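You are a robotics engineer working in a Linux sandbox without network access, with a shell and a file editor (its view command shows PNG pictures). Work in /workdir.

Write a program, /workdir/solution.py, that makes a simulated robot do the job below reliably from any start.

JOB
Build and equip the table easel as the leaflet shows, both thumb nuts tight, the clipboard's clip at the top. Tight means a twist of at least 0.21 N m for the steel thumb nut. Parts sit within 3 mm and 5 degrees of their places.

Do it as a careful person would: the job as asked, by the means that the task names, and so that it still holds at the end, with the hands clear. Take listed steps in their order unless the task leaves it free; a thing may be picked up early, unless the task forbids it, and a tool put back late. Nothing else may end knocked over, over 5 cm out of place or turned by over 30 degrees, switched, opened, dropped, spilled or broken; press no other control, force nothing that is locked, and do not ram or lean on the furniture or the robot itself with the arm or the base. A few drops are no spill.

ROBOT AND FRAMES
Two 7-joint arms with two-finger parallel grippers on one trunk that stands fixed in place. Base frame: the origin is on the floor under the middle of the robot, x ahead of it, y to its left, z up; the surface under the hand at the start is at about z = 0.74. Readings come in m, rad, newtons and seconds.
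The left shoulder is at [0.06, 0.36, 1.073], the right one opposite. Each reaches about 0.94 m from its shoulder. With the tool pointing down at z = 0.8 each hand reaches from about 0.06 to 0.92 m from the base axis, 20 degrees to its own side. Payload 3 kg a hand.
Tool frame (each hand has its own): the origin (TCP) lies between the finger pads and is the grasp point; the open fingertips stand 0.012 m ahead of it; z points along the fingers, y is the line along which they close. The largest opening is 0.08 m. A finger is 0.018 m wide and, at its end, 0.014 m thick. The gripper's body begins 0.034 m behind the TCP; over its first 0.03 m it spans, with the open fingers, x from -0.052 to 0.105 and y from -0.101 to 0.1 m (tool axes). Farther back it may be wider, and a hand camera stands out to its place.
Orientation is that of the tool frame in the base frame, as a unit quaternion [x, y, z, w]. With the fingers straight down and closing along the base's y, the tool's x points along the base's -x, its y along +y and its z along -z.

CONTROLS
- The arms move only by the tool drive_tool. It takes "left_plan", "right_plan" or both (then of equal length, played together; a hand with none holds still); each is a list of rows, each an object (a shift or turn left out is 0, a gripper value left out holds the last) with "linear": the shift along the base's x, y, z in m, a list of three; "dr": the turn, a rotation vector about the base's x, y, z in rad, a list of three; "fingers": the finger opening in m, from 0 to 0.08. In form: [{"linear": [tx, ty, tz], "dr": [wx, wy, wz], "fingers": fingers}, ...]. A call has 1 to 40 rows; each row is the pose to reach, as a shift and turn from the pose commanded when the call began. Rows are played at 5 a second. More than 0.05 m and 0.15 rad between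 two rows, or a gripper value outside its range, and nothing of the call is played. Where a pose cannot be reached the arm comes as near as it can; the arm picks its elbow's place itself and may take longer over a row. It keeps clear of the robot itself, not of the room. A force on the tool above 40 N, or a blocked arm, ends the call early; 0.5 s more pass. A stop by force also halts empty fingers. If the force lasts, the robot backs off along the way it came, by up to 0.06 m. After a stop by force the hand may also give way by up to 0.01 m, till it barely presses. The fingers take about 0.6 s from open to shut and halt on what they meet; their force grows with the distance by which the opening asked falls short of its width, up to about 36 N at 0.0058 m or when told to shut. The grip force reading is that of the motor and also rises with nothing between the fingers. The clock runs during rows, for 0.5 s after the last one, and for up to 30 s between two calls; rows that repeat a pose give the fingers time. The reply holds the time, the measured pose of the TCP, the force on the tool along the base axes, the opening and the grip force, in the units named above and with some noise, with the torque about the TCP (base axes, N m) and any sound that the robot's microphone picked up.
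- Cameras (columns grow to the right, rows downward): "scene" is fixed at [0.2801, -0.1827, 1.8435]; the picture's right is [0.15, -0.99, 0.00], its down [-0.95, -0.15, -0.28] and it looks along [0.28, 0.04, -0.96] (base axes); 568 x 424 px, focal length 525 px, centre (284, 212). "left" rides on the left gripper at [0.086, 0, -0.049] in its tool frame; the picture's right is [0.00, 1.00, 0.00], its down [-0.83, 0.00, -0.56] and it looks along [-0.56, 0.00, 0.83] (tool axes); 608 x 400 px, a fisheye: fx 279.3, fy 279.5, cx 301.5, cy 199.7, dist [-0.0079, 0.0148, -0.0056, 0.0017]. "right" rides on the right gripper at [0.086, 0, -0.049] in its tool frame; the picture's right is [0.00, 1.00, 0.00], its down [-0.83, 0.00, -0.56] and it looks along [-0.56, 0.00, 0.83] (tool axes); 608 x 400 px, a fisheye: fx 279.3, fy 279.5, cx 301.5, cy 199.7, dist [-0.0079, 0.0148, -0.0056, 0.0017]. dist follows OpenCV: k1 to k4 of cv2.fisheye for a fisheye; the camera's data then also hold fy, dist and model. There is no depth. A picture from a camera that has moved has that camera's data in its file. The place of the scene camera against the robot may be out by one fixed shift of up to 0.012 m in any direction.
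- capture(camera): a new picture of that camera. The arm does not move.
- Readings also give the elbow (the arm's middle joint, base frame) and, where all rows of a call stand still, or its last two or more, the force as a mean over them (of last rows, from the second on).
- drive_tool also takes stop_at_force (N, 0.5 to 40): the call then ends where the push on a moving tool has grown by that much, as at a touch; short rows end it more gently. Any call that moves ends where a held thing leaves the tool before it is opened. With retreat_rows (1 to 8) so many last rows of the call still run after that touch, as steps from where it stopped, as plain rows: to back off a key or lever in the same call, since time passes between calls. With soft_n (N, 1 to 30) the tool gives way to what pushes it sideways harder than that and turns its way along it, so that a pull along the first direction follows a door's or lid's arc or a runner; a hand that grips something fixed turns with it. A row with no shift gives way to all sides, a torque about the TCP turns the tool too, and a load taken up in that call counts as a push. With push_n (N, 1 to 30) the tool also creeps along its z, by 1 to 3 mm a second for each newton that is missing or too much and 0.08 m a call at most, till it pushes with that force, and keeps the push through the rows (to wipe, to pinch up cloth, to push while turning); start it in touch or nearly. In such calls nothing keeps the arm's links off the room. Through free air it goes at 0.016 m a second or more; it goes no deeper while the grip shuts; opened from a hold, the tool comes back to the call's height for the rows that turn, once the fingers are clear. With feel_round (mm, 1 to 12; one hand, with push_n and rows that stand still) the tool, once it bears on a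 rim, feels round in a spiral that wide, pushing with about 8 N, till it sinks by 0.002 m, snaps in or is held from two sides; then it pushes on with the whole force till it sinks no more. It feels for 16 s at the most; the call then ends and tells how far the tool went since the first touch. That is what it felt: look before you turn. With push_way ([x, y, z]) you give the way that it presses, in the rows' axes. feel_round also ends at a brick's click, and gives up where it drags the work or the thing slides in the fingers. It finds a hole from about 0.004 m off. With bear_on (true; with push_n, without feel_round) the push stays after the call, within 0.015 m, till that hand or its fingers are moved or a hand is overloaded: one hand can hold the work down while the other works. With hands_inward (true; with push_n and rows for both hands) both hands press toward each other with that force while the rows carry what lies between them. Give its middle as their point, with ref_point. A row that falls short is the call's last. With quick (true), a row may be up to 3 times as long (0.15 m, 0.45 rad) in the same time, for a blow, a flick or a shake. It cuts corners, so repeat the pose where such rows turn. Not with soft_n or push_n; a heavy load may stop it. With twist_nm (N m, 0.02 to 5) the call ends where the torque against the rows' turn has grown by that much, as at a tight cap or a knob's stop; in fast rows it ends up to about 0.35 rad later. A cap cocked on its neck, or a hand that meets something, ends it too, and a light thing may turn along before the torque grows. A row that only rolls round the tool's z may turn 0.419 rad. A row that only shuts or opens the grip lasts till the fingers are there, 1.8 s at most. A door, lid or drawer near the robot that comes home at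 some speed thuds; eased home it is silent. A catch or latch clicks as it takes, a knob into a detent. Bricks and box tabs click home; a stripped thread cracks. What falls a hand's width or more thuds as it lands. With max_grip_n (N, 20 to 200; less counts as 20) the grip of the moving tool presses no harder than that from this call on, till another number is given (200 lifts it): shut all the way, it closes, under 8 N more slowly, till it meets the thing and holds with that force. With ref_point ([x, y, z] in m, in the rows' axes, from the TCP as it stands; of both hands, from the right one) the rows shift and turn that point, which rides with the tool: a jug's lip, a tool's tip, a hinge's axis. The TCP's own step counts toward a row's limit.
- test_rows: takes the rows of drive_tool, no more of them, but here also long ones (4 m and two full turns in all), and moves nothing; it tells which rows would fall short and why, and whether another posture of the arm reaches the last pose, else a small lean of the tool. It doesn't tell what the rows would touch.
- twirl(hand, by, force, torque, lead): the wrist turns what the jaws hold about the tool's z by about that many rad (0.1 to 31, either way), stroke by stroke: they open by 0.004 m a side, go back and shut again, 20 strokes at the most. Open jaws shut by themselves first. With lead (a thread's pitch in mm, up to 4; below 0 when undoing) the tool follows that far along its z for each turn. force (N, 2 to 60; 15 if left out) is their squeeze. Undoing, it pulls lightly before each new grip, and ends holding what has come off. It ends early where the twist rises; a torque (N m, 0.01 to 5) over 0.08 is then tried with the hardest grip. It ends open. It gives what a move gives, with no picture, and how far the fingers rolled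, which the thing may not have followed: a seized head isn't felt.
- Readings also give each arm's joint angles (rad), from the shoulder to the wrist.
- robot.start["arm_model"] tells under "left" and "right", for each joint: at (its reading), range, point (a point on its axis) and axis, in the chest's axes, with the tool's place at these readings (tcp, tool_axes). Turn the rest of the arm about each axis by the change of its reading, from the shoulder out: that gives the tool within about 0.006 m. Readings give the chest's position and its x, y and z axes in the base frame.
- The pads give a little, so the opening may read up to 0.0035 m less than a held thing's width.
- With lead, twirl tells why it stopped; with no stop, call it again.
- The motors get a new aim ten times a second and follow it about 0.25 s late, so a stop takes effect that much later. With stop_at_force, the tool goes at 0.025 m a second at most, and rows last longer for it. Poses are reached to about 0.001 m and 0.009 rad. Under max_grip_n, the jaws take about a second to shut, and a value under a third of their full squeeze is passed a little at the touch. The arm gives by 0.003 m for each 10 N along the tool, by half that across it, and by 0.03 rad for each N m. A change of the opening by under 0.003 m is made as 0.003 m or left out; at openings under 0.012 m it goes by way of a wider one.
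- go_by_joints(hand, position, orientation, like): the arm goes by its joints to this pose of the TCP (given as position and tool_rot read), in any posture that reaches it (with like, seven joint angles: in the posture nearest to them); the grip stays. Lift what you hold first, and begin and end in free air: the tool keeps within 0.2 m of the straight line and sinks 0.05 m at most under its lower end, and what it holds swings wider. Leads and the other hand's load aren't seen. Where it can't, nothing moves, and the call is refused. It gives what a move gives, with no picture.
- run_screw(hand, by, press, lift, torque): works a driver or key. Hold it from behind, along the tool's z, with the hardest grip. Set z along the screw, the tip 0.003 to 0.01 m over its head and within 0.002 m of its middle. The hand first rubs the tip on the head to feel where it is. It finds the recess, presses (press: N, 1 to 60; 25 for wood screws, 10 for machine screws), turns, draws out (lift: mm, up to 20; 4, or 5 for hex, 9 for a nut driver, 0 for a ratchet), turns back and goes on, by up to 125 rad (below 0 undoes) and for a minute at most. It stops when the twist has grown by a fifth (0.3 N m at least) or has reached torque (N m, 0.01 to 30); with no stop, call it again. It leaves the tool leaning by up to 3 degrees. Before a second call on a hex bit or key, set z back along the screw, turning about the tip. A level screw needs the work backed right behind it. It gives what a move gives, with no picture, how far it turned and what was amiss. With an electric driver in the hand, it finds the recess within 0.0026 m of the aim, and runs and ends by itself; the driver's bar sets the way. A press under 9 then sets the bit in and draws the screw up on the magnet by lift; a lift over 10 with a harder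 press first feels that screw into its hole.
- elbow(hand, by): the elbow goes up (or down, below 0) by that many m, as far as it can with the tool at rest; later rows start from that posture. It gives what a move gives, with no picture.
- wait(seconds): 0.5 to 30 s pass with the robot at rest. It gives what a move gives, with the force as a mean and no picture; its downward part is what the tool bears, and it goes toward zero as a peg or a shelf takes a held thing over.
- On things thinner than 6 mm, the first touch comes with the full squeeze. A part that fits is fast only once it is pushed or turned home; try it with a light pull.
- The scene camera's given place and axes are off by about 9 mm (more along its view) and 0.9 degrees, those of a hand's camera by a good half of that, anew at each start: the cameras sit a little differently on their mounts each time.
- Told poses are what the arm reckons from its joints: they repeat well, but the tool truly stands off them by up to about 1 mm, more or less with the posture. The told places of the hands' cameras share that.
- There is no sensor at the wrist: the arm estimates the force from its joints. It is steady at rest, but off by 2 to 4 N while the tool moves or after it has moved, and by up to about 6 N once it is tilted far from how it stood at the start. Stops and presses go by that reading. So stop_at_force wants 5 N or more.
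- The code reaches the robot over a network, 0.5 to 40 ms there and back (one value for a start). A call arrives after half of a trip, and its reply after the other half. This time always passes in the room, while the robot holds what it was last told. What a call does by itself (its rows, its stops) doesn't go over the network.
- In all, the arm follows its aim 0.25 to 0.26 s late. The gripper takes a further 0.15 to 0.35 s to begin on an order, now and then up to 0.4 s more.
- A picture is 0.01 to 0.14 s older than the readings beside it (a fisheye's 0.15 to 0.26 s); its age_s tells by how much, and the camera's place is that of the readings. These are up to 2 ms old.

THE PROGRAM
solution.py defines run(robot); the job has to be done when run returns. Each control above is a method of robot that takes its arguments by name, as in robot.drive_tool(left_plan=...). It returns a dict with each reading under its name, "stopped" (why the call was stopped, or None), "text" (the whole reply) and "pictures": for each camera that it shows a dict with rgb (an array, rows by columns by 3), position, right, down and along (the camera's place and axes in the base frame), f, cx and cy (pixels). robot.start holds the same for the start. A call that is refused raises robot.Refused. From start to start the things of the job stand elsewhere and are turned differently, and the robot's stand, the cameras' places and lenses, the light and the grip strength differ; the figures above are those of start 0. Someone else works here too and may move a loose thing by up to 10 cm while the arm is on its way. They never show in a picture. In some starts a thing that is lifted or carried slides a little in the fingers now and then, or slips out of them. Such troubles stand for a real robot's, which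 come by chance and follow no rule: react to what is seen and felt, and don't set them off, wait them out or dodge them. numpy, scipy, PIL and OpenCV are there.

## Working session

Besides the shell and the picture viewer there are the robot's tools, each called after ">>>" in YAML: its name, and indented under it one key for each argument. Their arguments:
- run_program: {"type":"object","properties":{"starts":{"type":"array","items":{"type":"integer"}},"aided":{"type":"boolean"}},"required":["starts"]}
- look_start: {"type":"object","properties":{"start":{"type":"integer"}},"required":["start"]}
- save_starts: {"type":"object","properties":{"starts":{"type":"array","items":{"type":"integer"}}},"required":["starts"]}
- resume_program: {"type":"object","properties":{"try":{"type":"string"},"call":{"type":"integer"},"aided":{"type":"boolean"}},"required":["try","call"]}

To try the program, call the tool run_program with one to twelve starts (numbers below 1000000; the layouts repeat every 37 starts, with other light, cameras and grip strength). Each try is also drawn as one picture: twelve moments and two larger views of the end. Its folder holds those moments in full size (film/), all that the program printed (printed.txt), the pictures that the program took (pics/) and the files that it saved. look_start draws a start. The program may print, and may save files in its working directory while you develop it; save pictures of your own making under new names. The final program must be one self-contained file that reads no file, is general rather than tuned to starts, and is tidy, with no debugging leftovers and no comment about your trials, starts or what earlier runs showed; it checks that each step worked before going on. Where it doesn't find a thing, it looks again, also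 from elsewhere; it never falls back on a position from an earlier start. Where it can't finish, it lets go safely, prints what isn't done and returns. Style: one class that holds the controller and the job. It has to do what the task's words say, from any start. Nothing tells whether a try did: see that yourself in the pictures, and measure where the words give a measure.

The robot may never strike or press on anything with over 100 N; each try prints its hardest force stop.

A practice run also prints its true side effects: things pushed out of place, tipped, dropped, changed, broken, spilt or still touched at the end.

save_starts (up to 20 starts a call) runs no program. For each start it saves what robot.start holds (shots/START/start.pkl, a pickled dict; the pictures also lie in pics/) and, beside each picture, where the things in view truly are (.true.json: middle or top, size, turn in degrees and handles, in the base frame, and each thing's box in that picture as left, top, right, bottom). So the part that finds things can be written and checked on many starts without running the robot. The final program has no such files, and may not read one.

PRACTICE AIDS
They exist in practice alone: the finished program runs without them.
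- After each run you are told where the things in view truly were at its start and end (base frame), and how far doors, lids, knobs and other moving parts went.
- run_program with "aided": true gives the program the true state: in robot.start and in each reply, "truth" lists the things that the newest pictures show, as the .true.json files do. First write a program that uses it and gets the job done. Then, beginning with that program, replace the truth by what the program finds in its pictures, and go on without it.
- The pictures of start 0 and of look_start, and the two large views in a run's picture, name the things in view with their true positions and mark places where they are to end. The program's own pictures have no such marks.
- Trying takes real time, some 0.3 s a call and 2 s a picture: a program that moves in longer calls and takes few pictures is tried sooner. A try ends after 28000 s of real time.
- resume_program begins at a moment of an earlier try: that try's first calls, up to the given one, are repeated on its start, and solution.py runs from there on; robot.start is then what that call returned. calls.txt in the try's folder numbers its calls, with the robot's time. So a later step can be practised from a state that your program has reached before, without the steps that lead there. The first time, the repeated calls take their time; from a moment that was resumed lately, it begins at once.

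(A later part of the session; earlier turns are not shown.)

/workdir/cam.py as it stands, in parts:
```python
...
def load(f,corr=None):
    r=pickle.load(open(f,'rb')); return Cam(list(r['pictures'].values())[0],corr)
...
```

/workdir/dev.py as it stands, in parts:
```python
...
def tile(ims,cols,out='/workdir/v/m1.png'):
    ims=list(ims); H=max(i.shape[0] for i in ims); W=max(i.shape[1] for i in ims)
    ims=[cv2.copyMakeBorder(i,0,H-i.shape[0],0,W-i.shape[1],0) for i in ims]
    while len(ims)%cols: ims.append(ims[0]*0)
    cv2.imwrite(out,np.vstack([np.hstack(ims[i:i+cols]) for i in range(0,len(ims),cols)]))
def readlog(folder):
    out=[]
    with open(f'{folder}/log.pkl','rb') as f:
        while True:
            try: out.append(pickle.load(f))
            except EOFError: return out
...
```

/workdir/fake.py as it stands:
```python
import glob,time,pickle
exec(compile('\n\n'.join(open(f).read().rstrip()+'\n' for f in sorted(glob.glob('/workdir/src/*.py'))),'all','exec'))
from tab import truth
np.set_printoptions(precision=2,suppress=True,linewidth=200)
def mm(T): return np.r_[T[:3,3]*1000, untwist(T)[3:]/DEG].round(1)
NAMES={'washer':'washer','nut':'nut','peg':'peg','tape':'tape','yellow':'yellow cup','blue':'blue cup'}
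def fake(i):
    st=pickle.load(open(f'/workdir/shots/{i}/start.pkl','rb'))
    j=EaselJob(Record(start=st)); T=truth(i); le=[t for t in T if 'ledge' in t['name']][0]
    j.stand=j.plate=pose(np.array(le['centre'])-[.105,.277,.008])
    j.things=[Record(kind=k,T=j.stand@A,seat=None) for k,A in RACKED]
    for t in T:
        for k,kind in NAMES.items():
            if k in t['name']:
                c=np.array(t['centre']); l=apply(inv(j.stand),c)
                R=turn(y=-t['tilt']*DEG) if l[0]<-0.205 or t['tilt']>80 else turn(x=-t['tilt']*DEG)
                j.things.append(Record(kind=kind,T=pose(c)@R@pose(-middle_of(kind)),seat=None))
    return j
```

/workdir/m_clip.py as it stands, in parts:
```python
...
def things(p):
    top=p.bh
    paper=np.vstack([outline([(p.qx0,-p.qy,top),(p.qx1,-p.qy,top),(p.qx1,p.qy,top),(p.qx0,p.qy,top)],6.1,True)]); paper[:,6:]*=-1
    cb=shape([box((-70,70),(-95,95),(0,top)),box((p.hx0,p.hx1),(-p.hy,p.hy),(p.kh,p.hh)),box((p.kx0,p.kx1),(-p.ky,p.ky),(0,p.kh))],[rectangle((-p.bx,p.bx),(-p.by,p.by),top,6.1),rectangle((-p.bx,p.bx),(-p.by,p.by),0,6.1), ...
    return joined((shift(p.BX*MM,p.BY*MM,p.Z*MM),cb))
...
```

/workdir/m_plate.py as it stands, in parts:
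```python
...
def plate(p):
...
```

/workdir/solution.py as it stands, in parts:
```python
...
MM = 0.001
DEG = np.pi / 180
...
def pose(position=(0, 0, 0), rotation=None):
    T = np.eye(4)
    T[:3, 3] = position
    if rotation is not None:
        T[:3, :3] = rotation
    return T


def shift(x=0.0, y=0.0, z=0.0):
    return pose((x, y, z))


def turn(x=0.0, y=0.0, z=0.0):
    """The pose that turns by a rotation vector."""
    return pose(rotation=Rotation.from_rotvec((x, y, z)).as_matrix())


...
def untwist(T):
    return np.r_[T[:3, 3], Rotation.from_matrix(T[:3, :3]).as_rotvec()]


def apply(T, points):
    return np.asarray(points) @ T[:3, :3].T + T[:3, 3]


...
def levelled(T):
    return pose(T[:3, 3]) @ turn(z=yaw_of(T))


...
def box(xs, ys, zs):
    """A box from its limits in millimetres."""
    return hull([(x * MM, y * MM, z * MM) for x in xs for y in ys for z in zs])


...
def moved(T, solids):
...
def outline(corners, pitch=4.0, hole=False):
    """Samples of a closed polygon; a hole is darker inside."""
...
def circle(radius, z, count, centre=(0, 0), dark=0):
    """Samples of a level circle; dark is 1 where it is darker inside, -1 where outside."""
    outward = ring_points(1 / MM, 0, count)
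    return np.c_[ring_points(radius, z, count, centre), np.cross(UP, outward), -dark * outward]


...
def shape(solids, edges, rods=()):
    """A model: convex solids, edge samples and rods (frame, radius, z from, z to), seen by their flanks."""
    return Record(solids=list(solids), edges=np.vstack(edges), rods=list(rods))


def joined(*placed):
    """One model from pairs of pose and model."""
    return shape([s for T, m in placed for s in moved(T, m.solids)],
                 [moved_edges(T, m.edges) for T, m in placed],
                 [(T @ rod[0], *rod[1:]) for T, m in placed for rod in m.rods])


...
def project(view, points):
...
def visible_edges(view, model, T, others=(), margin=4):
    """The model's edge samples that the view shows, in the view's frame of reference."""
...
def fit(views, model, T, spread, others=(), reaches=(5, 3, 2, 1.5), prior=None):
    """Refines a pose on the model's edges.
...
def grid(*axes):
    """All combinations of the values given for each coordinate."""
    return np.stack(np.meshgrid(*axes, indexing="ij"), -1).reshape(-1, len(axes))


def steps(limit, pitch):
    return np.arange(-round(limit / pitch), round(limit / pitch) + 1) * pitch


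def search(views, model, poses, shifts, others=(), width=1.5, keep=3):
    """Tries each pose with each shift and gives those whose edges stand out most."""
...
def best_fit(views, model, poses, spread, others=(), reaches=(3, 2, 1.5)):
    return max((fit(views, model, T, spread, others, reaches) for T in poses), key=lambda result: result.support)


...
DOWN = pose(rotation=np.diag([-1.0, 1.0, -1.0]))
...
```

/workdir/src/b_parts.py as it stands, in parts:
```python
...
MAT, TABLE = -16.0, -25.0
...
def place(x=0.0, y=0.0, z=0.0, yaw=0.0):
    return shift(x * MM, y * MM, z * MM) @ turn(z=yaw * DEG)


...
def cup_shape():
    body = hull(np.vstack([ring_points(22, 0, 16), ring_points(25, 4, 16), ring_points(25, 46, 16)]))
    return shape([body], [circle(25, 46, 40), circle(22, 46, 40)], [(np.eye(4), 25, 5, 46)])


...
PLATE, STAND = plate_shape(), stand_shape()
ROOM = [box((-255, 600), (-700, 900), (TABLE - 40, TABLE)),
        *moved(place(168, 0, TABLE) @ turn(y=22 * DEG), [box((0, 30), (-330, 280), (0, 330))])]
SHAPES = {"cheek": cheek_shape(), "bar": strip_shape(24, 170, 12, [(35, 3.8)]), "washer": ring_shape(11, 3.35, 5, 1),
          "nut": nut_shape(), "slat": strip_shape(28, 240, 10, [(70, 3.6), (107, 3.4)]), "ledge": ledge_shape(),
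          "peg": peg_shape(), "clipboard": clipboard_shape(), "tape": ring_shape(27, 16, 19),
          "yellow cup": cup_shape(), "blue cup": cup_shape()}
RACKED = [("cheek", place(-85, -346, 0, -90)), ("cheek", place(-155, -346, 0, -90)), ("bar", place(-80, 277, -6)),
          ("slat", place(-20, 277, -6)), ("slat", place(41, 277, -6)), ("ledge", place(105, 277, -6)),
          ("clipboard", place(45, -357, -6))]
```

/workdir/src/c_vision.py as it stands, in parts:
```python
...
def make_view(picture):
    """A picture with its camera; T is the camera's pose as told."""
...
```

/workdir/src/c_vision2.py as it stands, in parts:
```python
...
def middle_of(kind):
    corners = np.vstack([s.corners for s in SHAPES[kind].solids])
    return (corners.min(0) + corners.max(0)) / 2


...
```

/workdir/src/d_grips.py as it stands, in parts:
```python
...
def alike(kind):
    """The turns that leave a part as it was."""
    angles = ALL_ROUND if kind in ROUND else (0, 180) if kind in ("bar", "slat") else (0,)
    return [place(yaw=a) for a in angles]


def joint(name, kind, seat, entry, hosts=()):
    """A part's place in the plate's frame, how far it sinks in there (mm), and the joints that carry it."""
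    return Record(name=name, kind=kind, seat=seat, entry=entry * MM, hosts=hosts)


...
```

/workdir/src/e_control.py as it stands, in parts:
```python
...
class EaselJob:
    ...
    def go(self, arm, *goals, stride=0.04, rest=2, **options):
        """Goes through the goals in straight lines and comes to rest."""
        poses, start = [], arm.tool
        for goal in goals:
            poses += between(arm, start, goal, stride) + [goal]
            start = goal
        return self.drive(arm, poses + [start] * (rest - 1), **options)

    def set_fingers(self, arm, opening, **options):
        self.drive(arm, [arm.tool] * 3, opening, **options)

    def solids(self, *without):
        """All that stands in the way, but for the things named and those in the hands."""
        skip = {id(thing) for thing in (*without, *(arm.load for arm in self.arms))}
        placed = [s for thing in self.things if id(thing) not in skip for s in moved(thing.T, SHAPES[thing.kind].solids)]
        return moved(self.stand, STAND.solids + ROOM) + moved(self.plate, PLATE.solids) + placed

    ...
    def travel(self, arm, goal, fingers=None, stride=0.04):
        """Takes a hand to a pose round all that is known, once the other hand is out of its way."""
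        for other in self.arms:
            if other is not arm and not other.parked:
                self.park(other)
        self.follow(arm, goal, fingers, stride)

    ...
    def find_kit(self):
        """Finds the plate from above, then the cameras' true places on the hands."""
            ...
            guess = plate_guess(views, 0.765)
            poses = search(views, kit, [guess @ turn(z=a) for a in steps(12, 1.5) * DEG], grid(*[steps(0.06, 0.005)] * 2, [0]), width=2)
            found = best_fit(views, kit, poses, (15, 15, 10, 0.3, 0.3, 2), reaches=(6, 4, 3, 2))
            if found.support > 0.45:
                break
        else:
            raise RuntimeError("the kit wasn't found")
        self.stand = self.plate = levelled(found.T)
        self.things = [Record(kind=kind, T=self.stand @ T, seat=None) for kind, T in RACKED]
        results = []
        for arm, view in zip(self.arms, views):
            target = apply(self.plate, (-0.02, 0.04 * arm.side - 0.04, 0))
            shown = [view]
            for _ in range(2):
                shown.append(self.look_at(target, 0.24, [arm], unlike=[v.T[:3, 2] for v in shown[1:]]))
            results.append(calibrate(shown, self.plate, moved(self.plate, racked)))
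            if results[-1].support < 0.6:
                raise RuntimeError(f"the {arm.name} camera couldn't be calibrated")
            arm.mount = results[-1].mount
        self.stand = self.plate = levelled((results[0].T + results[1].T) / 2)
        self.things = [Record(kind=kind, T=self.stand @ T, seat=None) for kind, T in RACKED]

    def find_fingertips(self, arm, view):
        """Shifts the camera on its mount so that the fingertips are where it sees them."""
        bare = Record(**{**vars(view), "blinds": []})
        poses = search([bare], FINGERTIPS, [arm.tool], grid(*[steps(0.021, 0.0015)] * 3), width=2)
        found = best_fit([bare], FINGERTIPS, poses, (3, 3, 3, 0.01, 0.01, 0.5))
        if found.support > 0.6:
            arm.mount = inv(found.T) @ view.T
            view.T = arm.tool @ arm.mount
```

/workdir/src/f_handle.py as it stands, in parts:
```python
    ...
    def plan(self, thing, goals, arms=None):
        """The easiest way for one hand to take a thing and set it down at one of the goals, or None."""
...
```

View /workdir/v/m1.png

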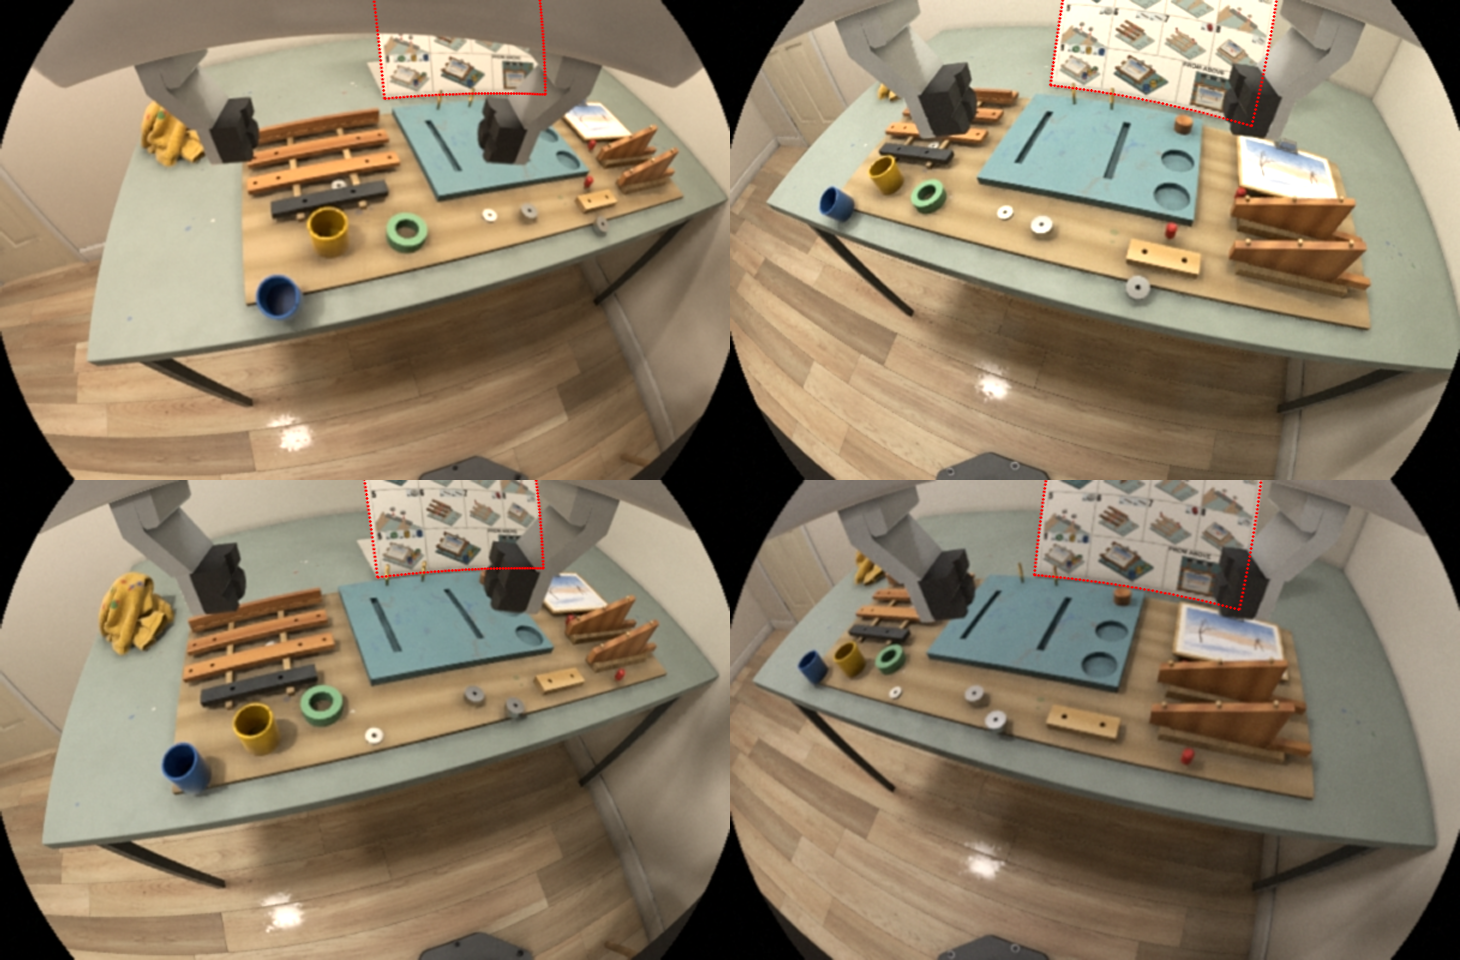

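```bash
cd /workdir; python - <<'EOF'
import re
p='src/b_parts.py'; s=open(p).read()
s=s.replace('''ROOM = [box((-255, 600), (-700, 900), (TABLE - 40, TABLE)),
        *moved(place(168, 0, TABLE) @ turn(y=22 * DEG), [box((0, 30), (-330, 280), (0, 330))])]
''','''TABLE_TOP = box((-255, 600), (-700, 900), (TABLE - 40, TABLE))
LEAFLET = joined((place(z=TABLE + 6) @ turn(y=30 * DEG),
                  shape([box((0, 30), (-210, 210), (-6, 297))], [outline([(0, -210, 0), (0, 210, 0), (0, 210, 297), (0, -210, 297)], 8)])))
''')
s=s.replace('''"yellow cup": cup_shape(), "blue cup": cup_shape()}''','''"yellow cup": cup_shape(), "blue cup": cup_shape(), "leaflet": LEAFLET}''')
open(p,'w').write(s)
p='src/e_control.py'; s=open(p).read()
s=s.replace("STAND.solids + ROOM","STAND.solids + [TABLE_TOP]")
s=s.replace('''        self.things = [Record(kind=kind, T=self.stand @ T, seat=None) for kind, T in RACKED]
        results = []
''','''        self.things = [Record(kind=kind, T=self.stand @ T, seat=None) for kind, T in RACKED + [("leaflet", place(140, -70))]]
        results, seen = [], []
''')
s=s.replace('''            arm.mount = results[-1].mount
        self.stand = self.plate = levelled((results[0].T + results[1].T) / 2)
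        self.things = [Record(kind=kind, T=self.stand @ T, seat=None) for kind, T in RACKED]
''','''            arm.mount = results[-1].mount
            seen += shown
        change = levelled((results[0].T + results[1].T) / 2) @ inv(self.stand)
        self.stand = self.plate = change @ self.stand
        for thing in self.things:
            thing.T = change @ thing.T
        poses = [self.stand @ place(170, -70, 0, yaw) for yaw in steps(9, 1.5)]
        poses = search(seen, LEAFLET, poses, grid(steps(0.06, 0.004), steps(0.18, 0.004), [0]), self.solids(self.things[-1]), width=2)
        found = best_fit(seen, LEAFLET, poses, (10, 10, 0.5, 0.1, 0.3, 2), self.solids(self.things[-1]), (6, 4, 3, 2))
        if found.support > 0.5:
            self.things[-1].T = found.T
''')
open(p,'w').write(s)
s=open('fake.py').read()
s=s.replace("for k,A in RACKED]","for k,A in RACKED+[('leaflet',place(165,-70))]]")
open('fake.py','w').write(s)
for p in ('t3.py','t4.py'):
    s=open(p).read().replace('+ROOM+','+[TABLE_TOP]+'); open(p,'w').write(s)
EOF
cat >> src/f_handle.py <<'EOF'

    # ------------------------------------------------------------ measuring

    def in_view(self, *without):
        """All that can hide something from a camera."""
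        held = [arm.load for arm in self.arms if arm.load and not any(arm.load is thing for thing in without)]
        return self.solids(*without) + [s for thing in held for s in moved(thing.T, SHAPES[thing.kind].solids)]

    def seated(self):
        return [thing for thing in self.things if thing.seat is not None]

    def set_plate(self, T):
        self.plate = T
        for thing in self.seated():
            thing.T = T @ thing.seat

    def measure_easel(self, view, spread=2.0):
        """Corrects the pose of the plate with all that is on it."""
        parts = self.seated()
        easel = joined((np.eye(4), PLATE), *((thing.seat, SHAPES[thing.kind]) for thing in parts))
        others = [s for s in self.in_view(*parts) if norm(s.middle - apply(self.plate, PLATE.solids[0].middle)) > 1e-6]
        others = [s for s in others if min(norm(s.middle - apply(self.plate, own.middle)) for own in PLATE.solids) > 1e-6]
        found = fit([view], easel, self.plate, (spread, spread, 1, 0.2, 0.2, spread / 3), others, (3 * spread, 4, 2.5, 1.5))
        self.trace("easel", view, easel, found, self.plate, others)
        if found.support > 0.5:
            self.set_plate(found.T)
        return found.support > 0.5

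    def measure_load(self, arm, view):
        """Corrects the pose of a held part, which can slide and turn between the pads only."""
        thing = arm.load
        model = joined((thing.in_hand, SHAPES[thing.kind]))
        found = fit([view], model, arm.tool, (2, 0.5, 1, 0.5, 3, 0.5), self.in_view(thing), (6, 4, 2.5, 1.5))
        self.trace("load", view, model, found, arm.tool, self.in_view(thing))
        if found.support > 0.5:
            thing.T = found.T @ thing.in_hand
            thing.in_hand = inv(arm.tool) @ thing.T
        return found.support > 0.5

    def measure_thing(self, thing, view, spread=(3, 3, 0.7, 0.7, 0.7, 2), reaches=(6, 4, 2.5, 1.5)):
        found = fit([view], SHAPES[thing.kind], thing.T, spread, self.in_view(thing), reaches)
        self.trace(thing.kind, view, SHAPES[thing.kind], found, thing.T, self.in_view(thing))
        if found.support > 0.55:
            thing.T = found.T
        return found.support > 0.55

    def trace(self, *items):
        pass

    # ------------------------------------------------------------ handling

    def creep(self, arm, goal, force=6, stride=1.5 * MM):
        """Goes slowly to a pose.  Tells whether something stopped the hand."""
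        return bool(self.go(arm, goal, stride=stride, rest=2, stop_at_force=force))

    def pick(self, thing, plan):
        arm, grip = plan.arm, plan.grip
        self.travel(arm, thing.T @ grip.T @ shift(z=-0.035), plan.jaws)
        if not self.measure_thing(thing, self.look(arm)):
            raise RuntimeError(f"the {thing.kind} isn't where it was")
        goal = thing.T @ grip.T
        self.go(arm, goal @ shift(z=-0.028), rest=1)
        if self.creep(arm, goal, 8, 5 * MM):
            raise RuntimeError(f"the hand met something at the {thing.kind}")
        self.set_fingers(arm, 0, max_grip_n=grip.force)
        if abs(arm.opening - grip.width) > 4 * MM:
            raise RuntimeError(f"the {thing.kind} wasn't caught")
        thing.in_hand = inv(arm.tool) @ thing.T
        thing.in_hand[1, 3] = inv(grip.T)[1, 3]
        arm.load, thing.seat = thing, None
        self.go(arm, shift(z=0.018) @ arm.tool, stride=6 * MM, rest=3)
        self.measure_load(arm, self.look(arm))

    def aim(self, arm, goal):
        """The tool's pose that puts its load at a goal."""
        return goal @ inv(arm.load.in_hand)

    def seat_of(self, joint, like):
        """Where a joint's part belongs, given where its hosts are; of the equal poses the one most like that given."""
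        seat = self.plate @ joint.seat
        return min((seat @ S for S in alike(joint.kind)), key=lambda T: norm(T - like))

    def release(self, arm, opening):
        self.set_fingers(arm, opening)
        arm.load = None
        self.go(arm, arm.tool @ shift(z=-0.035), stride=0.012, rest=3)

    def insert(self, joint, thing, plan):
        arm = plan.arm
        above = shift(z=joint.entry + 4 * MM)
        self.travel(arm, self.aim(arm, plan.goal @ above @ shift(z=4 * MM)), stride=0.03)
        for _ in range(3):
            view = self.look(arm)
            self.measure_easel(view)
            self.measure_load(arm, view)
            seat = self.seat_of(joint, plan.goal)
            error = untwist(inv(seat @ above) @ thing.T)
            self.trace("error", error)
            self.go(arm, self.aim(arm, seat @ above), stride=5 * MM, rest=3)
        stopped = self.creep(arm, self.aim(arm, seat @ shift(z=-2 * MM)))
        self.trace("after", untwist(inv(seat) @ thing.T), stopped, arm.force)
        return seat
EOF
cat > devfoot.py <<'EOF'

# ================================================================ DEV
import pickle, time, os, traceback, base64
np.set_printoptions(precision=2, suppress=True, linewidth=200)
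STATE=None
class Recorder:
    def __init__(s, robot, n=0):
        s._r=robot; s.start=robot.start; s.Refused=robot.Refused; s.n=n; s.f=open('log.pkl','wb'); pickle.dump(('start',{},robot.start),s.f); s.last=robot.start; s.truth=robot.start.get('truth')
    def __getattr__(s, name):
        def call(**kw):
            s.n+=1
            r=getattr(s._r,name)(**kw); pickle.dump((name,kw,r),s.f); s.f.flush()
            if 'left_position' in r: s.last=r
            if r.get('pictures') and r.get('truth'): s.truth=r['truth']
            if (r.get('stopped') and not kw.get('stop_at_force')) or any('out of reach' in k for k in r): print(f'   [{s.n}] {name} stopped:',(r.get('stopped') or 'REACH')[:110])
            snd=[(k,v) for k,v in r.items() if 'sound' in k or 'heard' in k]
            if snd: print(f'   [{s.n}] SOUND',snd)
            return r
        return call
def mm(T): return np.r_[T[:3,3]*1000, untwist(T)[3:]/DEG].round(2)
def six(v): return np.r_[v[:3]*1000,v[3:]/DEG].round(2)
def draw(view,items,scale=2,gain=1.2):
    im=cv2.resize(np.clip(view.image[...,::-1]*gain,0,255).astype(np.uint8),None,fx=scale,fy=scale,interpolation=cv2.INTER_CUBIC)
    for edges,col in items:
        for u in project(view,edges[:,:3]):
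            cv2.circle(im,tuple(int(round(((x+0.5)*scale-0.5)*16)) for x in u),12,col,-1,cv2.LINE_AA,4)
    return np.ascontiguousarray(im[::-1,::-1])
DEVNAMES={'washer':'washer','nut':'nut','peg':'peg','tape':'tape','yellow':'yellow cup','blue':'blue cup'}
class Dev(EaselJob):
    def __init__(s,robot):
        if STATE:
            n,d=pickle.loads(base64.b64decode(STATE)); s.__dict__.update(d); s.robot=Recorder(robot,n)
        else: super().__init__(Recorder(robot))
    def save(s,tag):
        pickle.dump((s.robot.n,{k:v for k,v in s.__dict__.items() if k not in('robot',)}),open(f'state_{s.robot.n}.pkl','wb')); print(f'== [{s.robot.n}] t={s.robot.last.get("time_s",0):.0f} cpu={time.process_time():.0f}',tag)
    def look(s,arm):
        v=super().look(arm); v.n=s.robot.n; v.items=[]
        pickle.dump(Record(**{**vars(v),'image':None}),open(f'view_{v.n}.pkl','wb'))
        return v
    def trace(s,tag,*a):
        if a and isinstance(a[0],Record):
            view,model,found,prior,others=a
            print(f'   [{view.n}] {tag:9s} sup {found.support:.2f} n {found.count:.0f} d',mm(inv(prior)@found.T),'doubt',six(found.doubt)[:3])
            view.items.append((visible_edges(view,model,found.T,others),[(0,0,255),(0,255,0),(255,255,0),(255,0,255)][len(view.items)%4]))
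            pickle.dump(Record(**{**vars(view),'image':None}),open(f'view_{view.n}.pkl','wb'))
        else: print(f'   [{s.robot.n}]',tag,*[six(x) if isinstance(x,np.ndarray) and x.shape==(6,) else x for x in a])
    def from_truth(s):
        for t in s.robot.start['truth']:
            for k,kind in DEVNAMES.items():
                if k in t['name']:
                    c=np.array(t['centre']); l=apply(inv(s.stand),c)
                    R=turn(y=-t['tilt']*DEG) if l[0]<-0.205 or t['tilt']>80 else turn(x=-t['tilt']*DEG)
                    s.things.append(Record(kind=kind,T=pose(c)@R@pose(-middle_of(kind)),seat=None))
EOF
cat > build.py <<'EOF'
import sys,glob,base64
fs=sorted(glob.glob('/workdir/src/*.py')); src=''
for f in fs:
    t=open(f).read().rstrip()+'\n'
    src+=t if not src else ('\n' if t.startswith('    ') else '\n\n')+t
for f in sys.argv[1:]:
    if f.endswith('.pkl'): src+='\nSTATE=%r\n'%base64.b64encode(open(f,'rb').read()).decode()
    else: src+=open(f).read()
open('/workdir/solution.py','w').write(src); compile(src,'solution.py','exec'); print(src.count('\n'),'lines')
EOF
cat > x1.py <<'EOF'
def run(robot):
    j=Dev(robot)
    if not STATE:
        j.find_kit(); j.from_truth(); print('K',mm(j.plate),'leaflet',mm(inv(j.plate)@[t for t in j.things if t.kind=='leaflet'][0].T)); j.done=0; j.save('kit')
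    for J in JOINTS[j.done:5]:
        ps=[(j.plan(t,[j.plate@J.seat]),t) for t in j.things if t.kind==J.kind and t.seat is None]
        p,t=min([x for x in ps if x[0]],key=lambda x:x[0].cost)
        print(J.name,p.arm.name,mm(p.grip.T@inv(DOWN)))
        j.pick(t,p); print('   opening',p.arm.opening,'in hand vs grip',mm(p.grip.T@t.in_hand))
        seat=j.insert(J,t,p)
        j.release(p.arm,p.release)
        v=j.look(p.arm); j.measure_easel(v); t.T=seat; j.measure_thing(t,v,(2,2,2,2,2,2)); t.seat=inv(j.plate)@t.T; print('   seat err',mm(inv(j.seat_of(J,t.T))@t.T))
        j.done+=1; j.save(J.name)
EOF
python build.py devfoot.py x1.py
```

```text
1204 lines
```

>>> run_program:
  starts: [26]
  aided: true

```text
start 26: the program ran to its end; ended at 173 s after 105 calls; force stops 0; side effects: none; picture: runs/011_start26/film.png
truly, at the start (base frame, m): black clamp bar middle [0.595, 0.2, 0.765], turned -90.0 degrees; lipped easel ledge middle [0.78, 0.2, 0.773], turned -90.0 degrees; easel cheek middle [0.59, -0.435, 0.802], turned 180.0 degrees; easel slat middle [0.655, 0.2, 0.764], turned -90.0 degrees; red stop peg middle [0.646, -0.313, 0.763], turned 164.0 degrees; nylon washer middle [0.482, 0.188, 0.751], turned -111.0 degrees; blue water cup middle [0.501, 0.324, 0.772], turned -143.0 degrees; easel cheek middle [0.52, -0.435, 0.802], turned 180.0 degrees; easel slat middle [0.716, 0.2, 0.764], turned -90.0 degrees; red stop peg middle [0.53, -0.294, 0.763], turned -124.0 degrees; nylon washer middle [0.511, 0.009, 0.751], turned -69.0 degrees; yellow water cup middle [0.504, 0.25, 0.772], turned 0.0 degrees; green low-tack tape middle [0.515, 0.11, 0.758], turned -90.0 degrees; sketch clipboard middle [0.72, -0.435, 0.771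], turned -90.0 degrees; steel thumb nut middle [0.505, -0.085, 0.757], turned -90.0 degrees; steel thumb nut middle [0.467, -0.14, 0.757], turned -79.0 degrees
truly, at the end (base frame, m): black clamp bar middle [0.778, -0.078, 0.787], turned -90.0 degrees; lipped easel ledge middle [0.78, 0.2, 0.773], turned -90.0 degrees; easel cheek middle [0.685, -0.007, 0.802], turned -90.0 degrees; easel slat middle [0.655, 0.2, 0.764], turned -90.0 degrees; red stop peg middle [0.646, -0.313, 0.763], turned 164.0 degrees; nylon washer middle [0.778, -0.043, 0.795], turned 112.0 degrees; blue water cup middle [0.501, 0.324, 0.772], turned -143.0 degrees; easel cheek middle [0.685, -0.147, 0.802], turned -90.0 degrees; easel slat middle [0.716, 0.2, 0.764], turned -90.0 degrees; red stop peg middle [0.53, -0.294, 0.763], turned -124.0 degrees; nylon washer middle [0.778, -0.113, 0.795], turned 141.0 degrees; yellow water cup middle [0.504, 0.25, 0.772], turned 0.0 degrees; green low-tack tape middle [0.515, 0.11, 0.758], turned -90.0 degrees; sketch clipboard middle [0.72, -0.435, 0.771], turned -90.0 degrees; steel thumb nut middle [0.505, -0.085, 0.757], turned -90.0 degrees; steel thumb nut middle [0.467, -0.14, 0.757], turned -79.0 degrees
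 -0.34  0.18 -0.14]
   [78] easel     sup 0.69 n 199 d [ 1.02  1.64  0.05 -0.06 -0.08 -0.58] doubt [0.05 0.08 0.06]
   [78] load      sup 0.83 n 36 d [-0.    0.03 -0.05  0.16  0.35 -0.03] doubt [0.69 0.11 0.55]
   [78] error [ 1.29 -0.62  4.74 -0.43 -0.01  0.6 ]
   [80] easel     sup 0.70 n 199 d [-0.04  0.29  0.07 -0.06  0.13 -0.2 ] doubt [0.05 0.09 0.06]
   [80] load      sup 0.91 n 39 d [-0.26  0.05  0.22  0.11 -0.36 -0.03] doubt [0.66 0.1  0.54]
   [80] error [ 0.1  -0.03 -0.13  0.36 -0.12 -0.29]
   [82] easel     sup 0.66 n 189 d [ 0.12  0.08 -0.1  -0.02 -0.03 -0.05] doubt [0.05 0.09 0.06]
   [82] load      sup 0.89 n 38 d [ 0.04  0.01 -0.04  0.11  0.13 -0.02] doubt [0.68 0.11 0.55]
   [82] error [ 0.23 -0.04  0.06 -0.06  0.08  0.27]
   [84] after [ 0.03 -0.45  0.16 -0.1  -0.05 -0.2 ] True [-0.1  1.   1.2]
   [87] easel     sup 0.66 n 188 d [-0.12 -0.5  -0.63 -0.08 -0.12  0.25] doubt [0.06 0.07 0.07]
   [87] washer    sup 0.76 n 22 d [ 0.14 -0.63 -0.3  -0.42 -0.31 -0.  ] doubt [0.54 0.51 0.51]
   seat err [-0.11 -0.41  0.16 -0.56 -0.34 -0.25]
== [87] t=142 cpu=8 left washer
right washer right [  0.    0.   13.2   0.    0.  135. ]
   [89] washer    sup 0.96 n 46 d [-0.03  0.31  0.22  0.29  0.2  -0.  ] doubt [0.31 0.28 0.42]
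   [94] load      sup 0.96 n 41 d [-0.04 -0.04  0.08  0.01  0.24  0.  ] doubt [0.68 0.09 0.53]
   opening 0.0196 in hand vs grip [-0.19  0.25  0.03 -0.37 -0.27 -0.08]
   [96] easel     sup 0.64 n 255 d [-0.21 -0.52  0.76  0.73  0.01  0.14] doubt [0.04 0.05 0.06]
   [96] load      sup 0.95 n 41 d [-0.01 -0.02  0.03  0.02  0.19  0.  ] doubt [0.59 0.09 0.47]
   [96] error [-0.5   0.01  3.79  0.29 -0.45 -0.55]
   [98] easel     sup 0.62 n 235 d [-0.44 -0.8  -0.56  0.04 -0.15  0.54] doubt [0.04 0.05 0.07]
   [98] load      sup 0.92 n 39 d [ 0.24 -0.01 -0.16 -0.08  0.03  0.  ] doubt [0.63 0.09 0.49]
   [98] error [ 0.12 -0.82  0.07 -0.05 -0.11 -0.51]
   [100] easel     sup 0.61 n 234 d [ 0.08  0.18  0.2   0.01  0.06 -0.01] doubt [0.04 0.05 0.07]
   [100] load      sup 0.93 n 40 d [-0.02 -0.01 -0.   -0.07  0.03  0.  ] doubt [0.61 0.09 0.48]
   [100] error [-0.27  0.5   0.19 -0.08 -0.03 -0.04]
   [102] after [-0.21  0.22 -0.01 -0.18  0.04 -0.04] False [-0.2  0.9  4. ]
   [105] easel     sup 0.69 n 290 d [-0.3  -0.69 -0.16  0.01  0.3   0.2 ] doubt [0.03 0.04 0.05]
   [105] washer    sup 0.93 n 43 d [ 0.76  0.    0.17  0.09 -0.22 -0.  ] doubt [0.35 0.3  0.46]
   seat err [ 0.56 -0.28  0.88  0.26  0.03 -0.2 ]
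== [105] t=173 cpu=9 right washer
```

```bash
cd /workdir; cat > sv.py <<'EOF'
# usage: sv.py run_folder n1 n2 ... [s=scale] [c=cols] [z] (z = centre crop)
from dev import *
import sys
f=glob.glob(f'runs/{sys.argv[1]}*')[0]; opts=dict(a.split('=') for a in sys.argv[2:] if '=' in a); ns=[int(a) for a in sys.argv[2:] if a.isdigit()]
caps=[r for n,kw,r in readlog(f) if n=='capture']; allv=sorted(int(x.split('_')[-1][:-4]) for x in glob.glob(f+'/view_*.pkl')); ims=[]
for n in ns:
    v=pickle.load(open(f'{f}/view_{n}.pkl','rb')); v.image=make_view(list(caps[allv.index(n)]['pictures'].values())[0]).image
    s=float(opts.get('s',1.25)); im=draw(v,[] if 'raw' in sys.argv else v.items,scale=s,gain=1.1)
    if 'z' in opts: z=int(opts['z']); cy=int(opts.get('y',200)); im=im[int(max(0,cy-z*0.75)*s):int((cy+z*0.75)*s),int((306-z)*s):int((306+z)*s)].copy()
    cv2.putText(im,str(n),(5,22),0,0.8,(0,255,255),2); ims.append(im)
tile(ims,int(opts.get('c',2)))
EOF
head -c 6500 runs/011_start26/printed.txt | cut -c1-130; python sv.py 011 25 60 80 100
```

```text
K [674.9  -77.43 764.12   0.     0.    -0.08] leaflet [174.58 -39.7   -0.08  -0.01  -0.05   2.17]
== [14] t=27 cpu=4 kit
left cheek right [ 10.    0.   54.3   0.    0.  180. ]
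   [16] cheek     sup 0.97 n 177 d [-1.29  0.73 -0.48  0.05  0.3   0.02] doubt [0.24 0.05 0.2 ]
   [21] load      sup 0.87 n 122 d [ 0.49 -0.08 -1.25  0.24  0.11 -0.12] doubt [0.13 0.03 0.1 ]
   opening 0.0118 in hand vs grip [ 0.68  0.28  1.25  0.29  0.02 -0.09]
   [23] easel     sup 0.98 n 326 d [-0.05  0.29  0.36 -0.04  0.01 -0.01] doubt [0.03 0.06 0.06]
   [23] load      sup 0.94 n 132 d [ 0.47  0.01 -0.26 -0.1  -0.09 -0.1 ] doubt [0.14 0.03 0.1 ]
   [23] error [ 0.29 -0.18  3.81 -0.11  0.22 -0.24]
   [25] easel     sup 0.99 n 322 d [ 0.02 -0.11  0.01  0.    0.06  0.08] doubt [0.03 0.06 0.06]
   [25] load      sup 0.95 n 133 d [ 0.03  0.01  0.03 -0.02  0.04 -0.01] doubt [0.13 0.03 0.1 ]
   [25] error [ 0.52  0.11 -0.24 -0.14  0.12  0.27]
   [27] easel     sup 0.98 n 320 d [-0.25 -0.08 -0.09 -0.01 -0.05 -0.06] doubt [0.03 0.06 0.06]
   [27] load      sup 0.94 n 131 d [ 0.01  0.01 -0.04 -0.01 -0.05 -0.01] doubt [0.14 0.03 0.1 ]
   [27] error [-0.52  0.06  0.5  -0.14  0.22 -0.23]
   [29] after [ 0.51  0.28 10.12 -0.03 -0.36  0.34] True [-0.9  0.7  0.8]
   [32] easel     sup 1.00 n 352 d [ 0.06  0.5  -0.35  0.13 -0.    0.1 ] doubt [0.03 0.06 0.08]
   [32] cheek     sup 0.92 n 167 d [-1.5   0.86 -0.05  0.21  0.27  0.15] doubt [0.26 0.06 0.24]
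   seat err [-1.43  0.36  0.15  0.08  0.28  0.05]
== [32] t=52 cpu=5 left cheek
right cheek right [10.    0.   55.17  0.    6.    0.  ]
   [35] cheek     sup 0.79 n 143 d [ 4.83  0.52 -1.07 -0.26 -1.7  -0.26] doubt [0.45 0.06 0.32]
   [40] load      sup 0.77 n 61 d [-0.3  -0.05 -0.57 -0.22  0.04  0.13] doubt [0.4  0.09 0.42]
   opening 0.0118 in hand vs grip [ 0.55  0.18  1.24  0.04  0.04 -0.25]
   [42] easel     sup 0.92 n 402 d [ 0.65 -0.34  0.68  0.1  -0.24 -0.02] doubt [0.05 0.05 0.04]
   [42] load      sup 0.94 n 75 d [ 1.68 -0.02 -0.13 -0.21  1.78 -0.38] doubt [0.31 0.08 0.4 ]
   [42] error [-4.1   0.09  4.17  0.11  1.9   0.44]
   [44] easel     sup 0.93 n 375 d [-0.03  0.   -0.   -0.03  0.08  0.08] doubt [0.05 0.06 0.04]
   [44] load      sup 0.94 n 75 d [ 0.1  -0.   -0.05 -0.23 -0.02 -0.07] doubt [0.31 0.09 0.41]
   [44] error [-0.08  0.12  0.    0.01 -0.03  0.09]
   [46] easel     sup 0.93 n 375 d [ 0.14  0.    0.11  0.   -0.01 -0.  ] doubt [0.05 0.06 0.04]
   [46] load      sup 0.94 n 75 d [-0.04  0.04  0.07 -0.08  0.05 -0.05] doubt [0.31 0.09 0.41]
   [46] error [-0.13  0.21 -0.16  0.09  0.03  0.14]
   [48] after [-0.09  0.03 -0.22  0.08  0.26 -0.2 ] False [0.  2.4 4.4]
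   [51] easel     sup 0.90 n 401 d [ 0.16 -0.06 -0.04  0.07 -0.04 -0.04] doubt [0.05 0.05 0.04]
   [51] cheek     sup 0.97 n 109 d [ 1.07  0.55 -0.41  0.69 -0.82  0.13] doubt [0.39 0.76 0.27]
   seat err [ 0.96  0.61 -0.29  0.63 -0.78  0.17]
== [51] t=84 cpu=6 right cheek
clamp bar right [ 0.    0.   11.9   9.42 -9.42 89.64]
   [53] bar       sup 1.00 n 96 d [-0.05  1.15  0.43 -0.01 -0.12  0.09] doubt [0.09 0.09 0.09]
   [58] load      sup 0.92 n 77 d [ 0.15 -0.02 -0.08 -0.05  0.04 -0.01] doubt [0.04 0.04 0.05]
   opening 0.0235 in hand vs grip [ 0.01 -0.1   0.3   0.19  0.01 -0.04]
   [60] easel     sup 0.75 n 182 d [-0.5  -0.21  0.24 -0.43  0.03 -0.49] doubt [0.11 0.06 0.05]
   [60] load      sup 0.88 n 74 d [ 0.01  0.01 -0.04  0.06 -0.05 -0.02] doubt [0.04 0.04 0.05]
   [60] error [0.69 1.   4.31 0.21 0.03 0.49]
   [62] easel     sup 0.71 n 135 d [ 0.15  0.04 -0.18  0.07  0.01  0.01] doubt [0.09 0.06 0.06]
   [62] load      sup 0.92 n 77 d [-0.04 -0.01  0.05 -0.08  0.02  0.03] doubt [0.04 0.04 0.05]
   [62] error [-0.29  0.05 -0.43  0.13  0.15 -0.02]
   [64] easel     sup 0.70 n 132 d [-0.01  0.02 -0.06 -0.    0.01  0.01] doubt [0.1  0.06 0.06]
   [64] load      sup 0.94 n 79 d [-0.02 -0.02  0.01 -0.05 -0.    0.02] doubt [0.05 0.04 0.05]
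   [64] error [-0.19  0.03 -0.36  0.13  0.19 -0.03]
   [66] after [ 0.42  0.79 25.14 -0.19  0.01  0.11] True [-0.2  1.2  0.7]
   [69] easel     sup 0.62 n 221 d [ 0.03 -0.24  0.53 -0.11 -0.14  0.24] doubt [0.05 0.06 0.06]
   [69] bar       sup 0.94 n 72 d [ 0.3   1.82  0.42 -0.02  0.99  0.12] doubt [0.19 0.15 0.22]
   seat err [ 0.31  1.6  -0.36  0.09  1.13 -0.12]
== [69] t=110 cpu=6 clamp bar
left washer right [  0.     0.    14.8   14.13  -5.85 134.39]
   [71] washer    sup 0.96 n 46 d [-0.27  0.43  0.12  0.21  0.13 -0.  ] doubt [0.41 0.38 0.4 ]
   [76] load      sup 0.97 n 42 d [-0.06 -0.05 -0.31 -0.05  0.02  0.01] doubt [0.68 0.1  0.53]
   opening 0.0196 in hand vs grip [-0.06  0.11  0.44 -0.34  0.18 -0.14]
   [78] easel     sup 0.69 n 199 d [ 1.02  1.64  0.05 -0.06 -0.08 -0.58] doubt [0.05 0.08 0.06]
   [78] load      sup 0.83 n 36 d [-0.    0.03 -0.05  0.16  0.35 -0.03] doubt [0.69 0.11 0.55]
   [78] error [ 1.29 -0.62  4.74 -0.43 -0.01  0.6 ]
   [80] easel     sup 0.70 n 199 d [-0.04  0.29  0.07 -0.06  0.13 -0.2 ] doubt [0.05 0.09 0.06]
   [80] load      sup 0.91 n 39 d [-0.26  0.05  0.22  0.11 -0.36 -0.03] doubt [0.66 0.1  0.54]
   [80] error [ 0.1  -0.03 -0.13  0.36 -0.12 -0.29]
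   [82] easel     sup 0.66 n 189 d [ 0.12  0.08 -0.1  -0.02 -0.03 -0.05] doubt [0.05 0.09 0.06]
   [82] load      sup 0.89 n 38 d [ 0.04  0.01 -0.04  0.11  0.13 -0.02] doubt [0.68 0.11 0.55]
   [82] error [ 0.23 -0.04  0.06 -0.06  0.08  0.27]
   [84] after [ 0.03 -0.45  0.16 -0.1  -0.05 -0.2 ] True [-0.1  1.   1.2]
   [87] easel     sup 0.66 n 188 d [-0.12 -0.5  -0.63 -0.08 -0.12  0.25] doubt [0.06 0.07 0.07]
   [87] washer    sup 0.76 n 22 d [ 0.14 -0.63 -0.3  -0.42 -0.31 -0.  ] doubt [0.54 0.51 0.51]
   seat err [-0.11 -0.41  0.16 -0.56 -0.34 -0.25]
== [87] t=142 cpu=8 left washer
right washer right [  0.    0.   13.2   0.    0.  135. ]
   [89] washer    sup 0.96 n 46 d [-0.03  0.31  0.22  0.29  0.2  -0.  ] doubt [0.31 0.28 0.42]
   [94] load      sup 0.96 n 41 d [-0.04 -0.04  0.08  0.01  0.24  0.  ] doubt [0.68 0.09 0.53]
   opening 0.0196 in hand vs grip [-0.19  0.25  0.03 -0.37 -0.27 -0.08]
   [96] easel     sup 0.64 n 255 d [-0.21 -0.52  0.76  0.73  0.01  0.14] doubt [0.04 0.05 0.06]
   [96] load      sup 0.95 n 41 d [-0.01 -0.02  0.03  0.02  0.19  0.  ] doubt [0.59 0.09 0.47]
   [96] error [-0.5   0.01  3.79  0.29 -0.45 -0.55]
   [98] easel     sup 0.62 n 235 d [-0.44 -0.8  -0.56  0.04 -0.15  0.54] doubt [0.04 0.05 0.07]
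   [98] load      sup 0.92 n 39 d [ 0.24 -0.01 -0.16 -0.08  0.03  0.  ] doubt [0.63 0.09 0.49]
   [98] error [ 0.12 -0.82  0.07 -0.05 -0.11 -0.51]
```

View /workdir/v/m1.png

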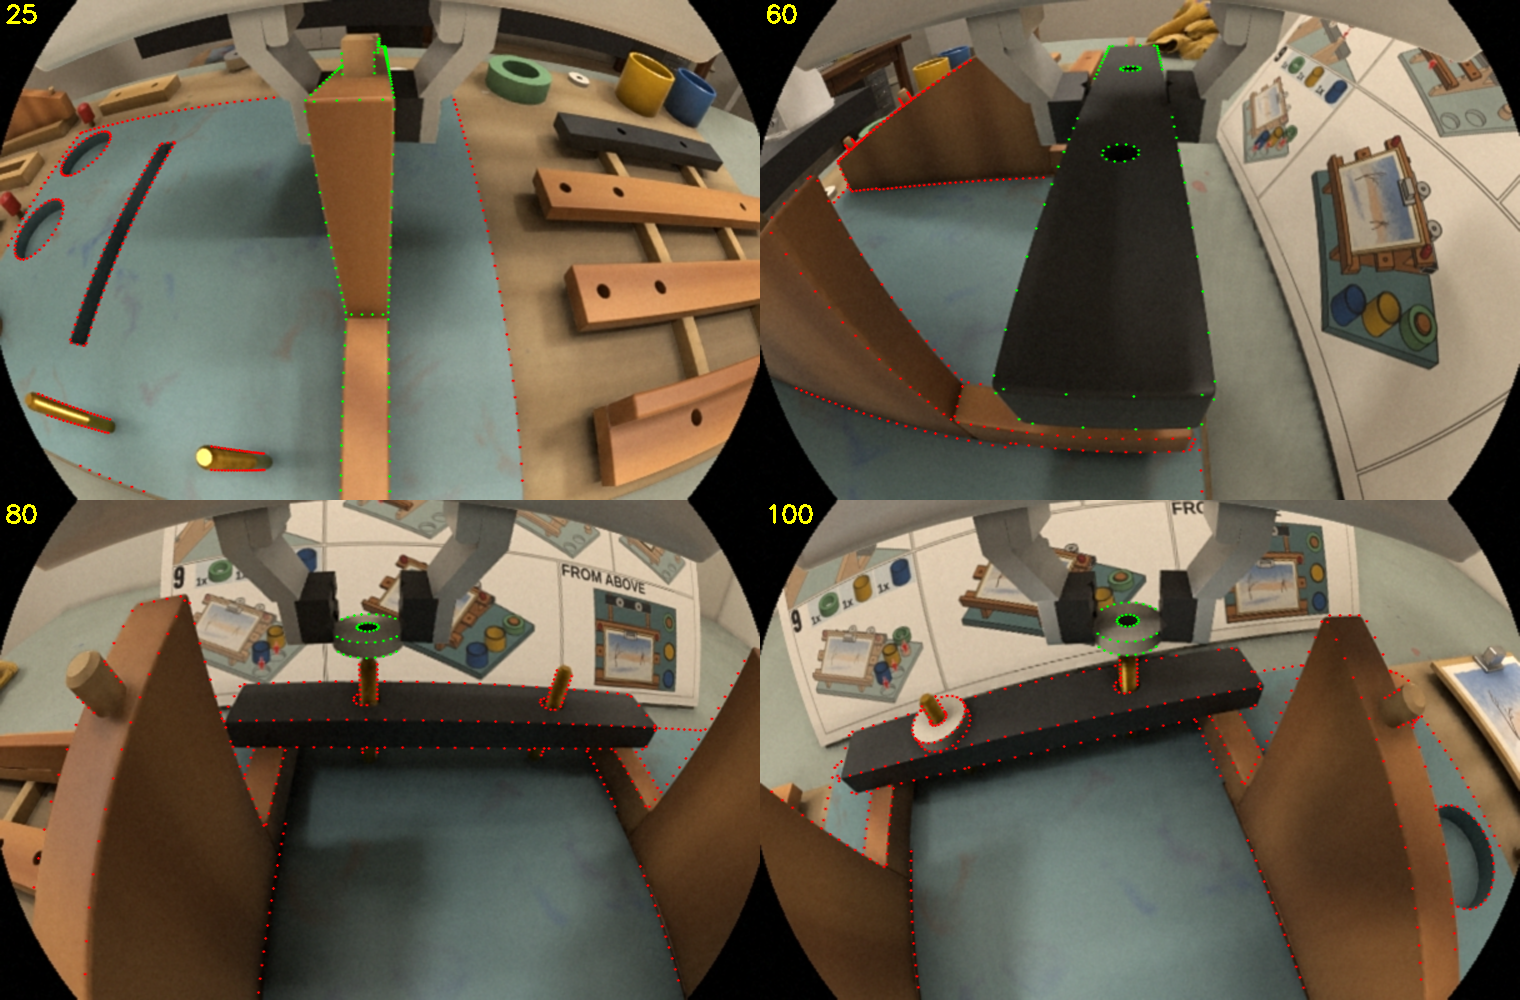

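```bash
cd /workdir; python - <<'EOF'
from dev import *
L=readlog('runs/011_start26')
for i in (29,66,84,102): print(i,L[i][2]['text'][:420].replace('\n',' | '),'\n')
EOF
```

```text
29 time_s: 48.5 | left_position: [0.4395, 0.5197, 1.0001] | left_tool_rot: [-0.001, 1.0, -0.001, 0.004] | left_wrist_force: [0.9, 0.7, -1.5] | left_moment: [0.13, 0.07, 0.18] | left_gripper_width: 0.0801 | left_finger_force: 0.1 | left_joint angles: [-0.562, -0.319, 0.164, 2.609, 0.073, 0.845, -0.452] | left_elbow: [0.0478, 0.337, 1.3989] | right_position: [0.6837, -0.0069, 0.8273] | right_tool_rot: [1.0, 0.002, 0.004, 0.002] | right_wrist_f 

66 time_s: 107.3 | left_position: [0.4395, 0.5196, 1.0002] | left_tool_rot: [-0.001, 1.0, -0.001, 0.004] | left_wrist_force: [1.0, -0.2, -2.4] | left_moment: [0.08, 0.13, 0.43] | left_gripper_width: 0.0801 | left_finger_force: 0.1 | left_joint angles: [-0.56, -0.319, 0.162, 2.609, 0.073, 0.845, -0.452] | left_elbow: [0.0478, 0.337, 1.3989] | right_position: [0.7785, -0.0771, 0.8168] | right_tool_rot: [-0.702, 0.705, 0.069, 0.072] | right_wri 

84 time_s: 138.2 | left_position: [0.4395, 0.5195, 1.0002] | left_tool_rot: [-0.001, 1.0, -0.001, 0.004] | left_wrist_force: [1.5, -0.5, -1.7] | left_mean force: [1.39, -0.51, -1.67] | left_moment: [0.21, 0.38, 0.21] | left_gripper_width: 0.0801 | left_finger_force: 0.0 | left_joint angles: [-0.559, -0.319, 0.161, 2.609, 0.073, 0.845, -0.452] | left_elbow: [0.0478, 0.337, 1.3989] | right_position: [0.7791, -0.0418, 0.8072] | right_tool_rot:  

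102 time_s: 170.1 | left_position: [0.4394, 0.5196, 1.0002] | left_tool_rot: [-0.001, 1.0, -0.001, 0.004] | left_wrist_force: [1.1, -0.2, -1.6] | left_mean force: [1.17, -0.26, -1.56] | left_moment: [0.0, 0.13, 0.21] | left_gripper_width: 0.0801 | left_finger_force: 0.0 | left_joint angles: [-0.559, -0.319, 0.161, 2.609, 0.072, 0.845, -0.45] | left_elbow: [0.0478, 0.337, 1.3989] | right_position: [0.7784, -0.1126, 0.8058] | right_tool_rot: [0 
```

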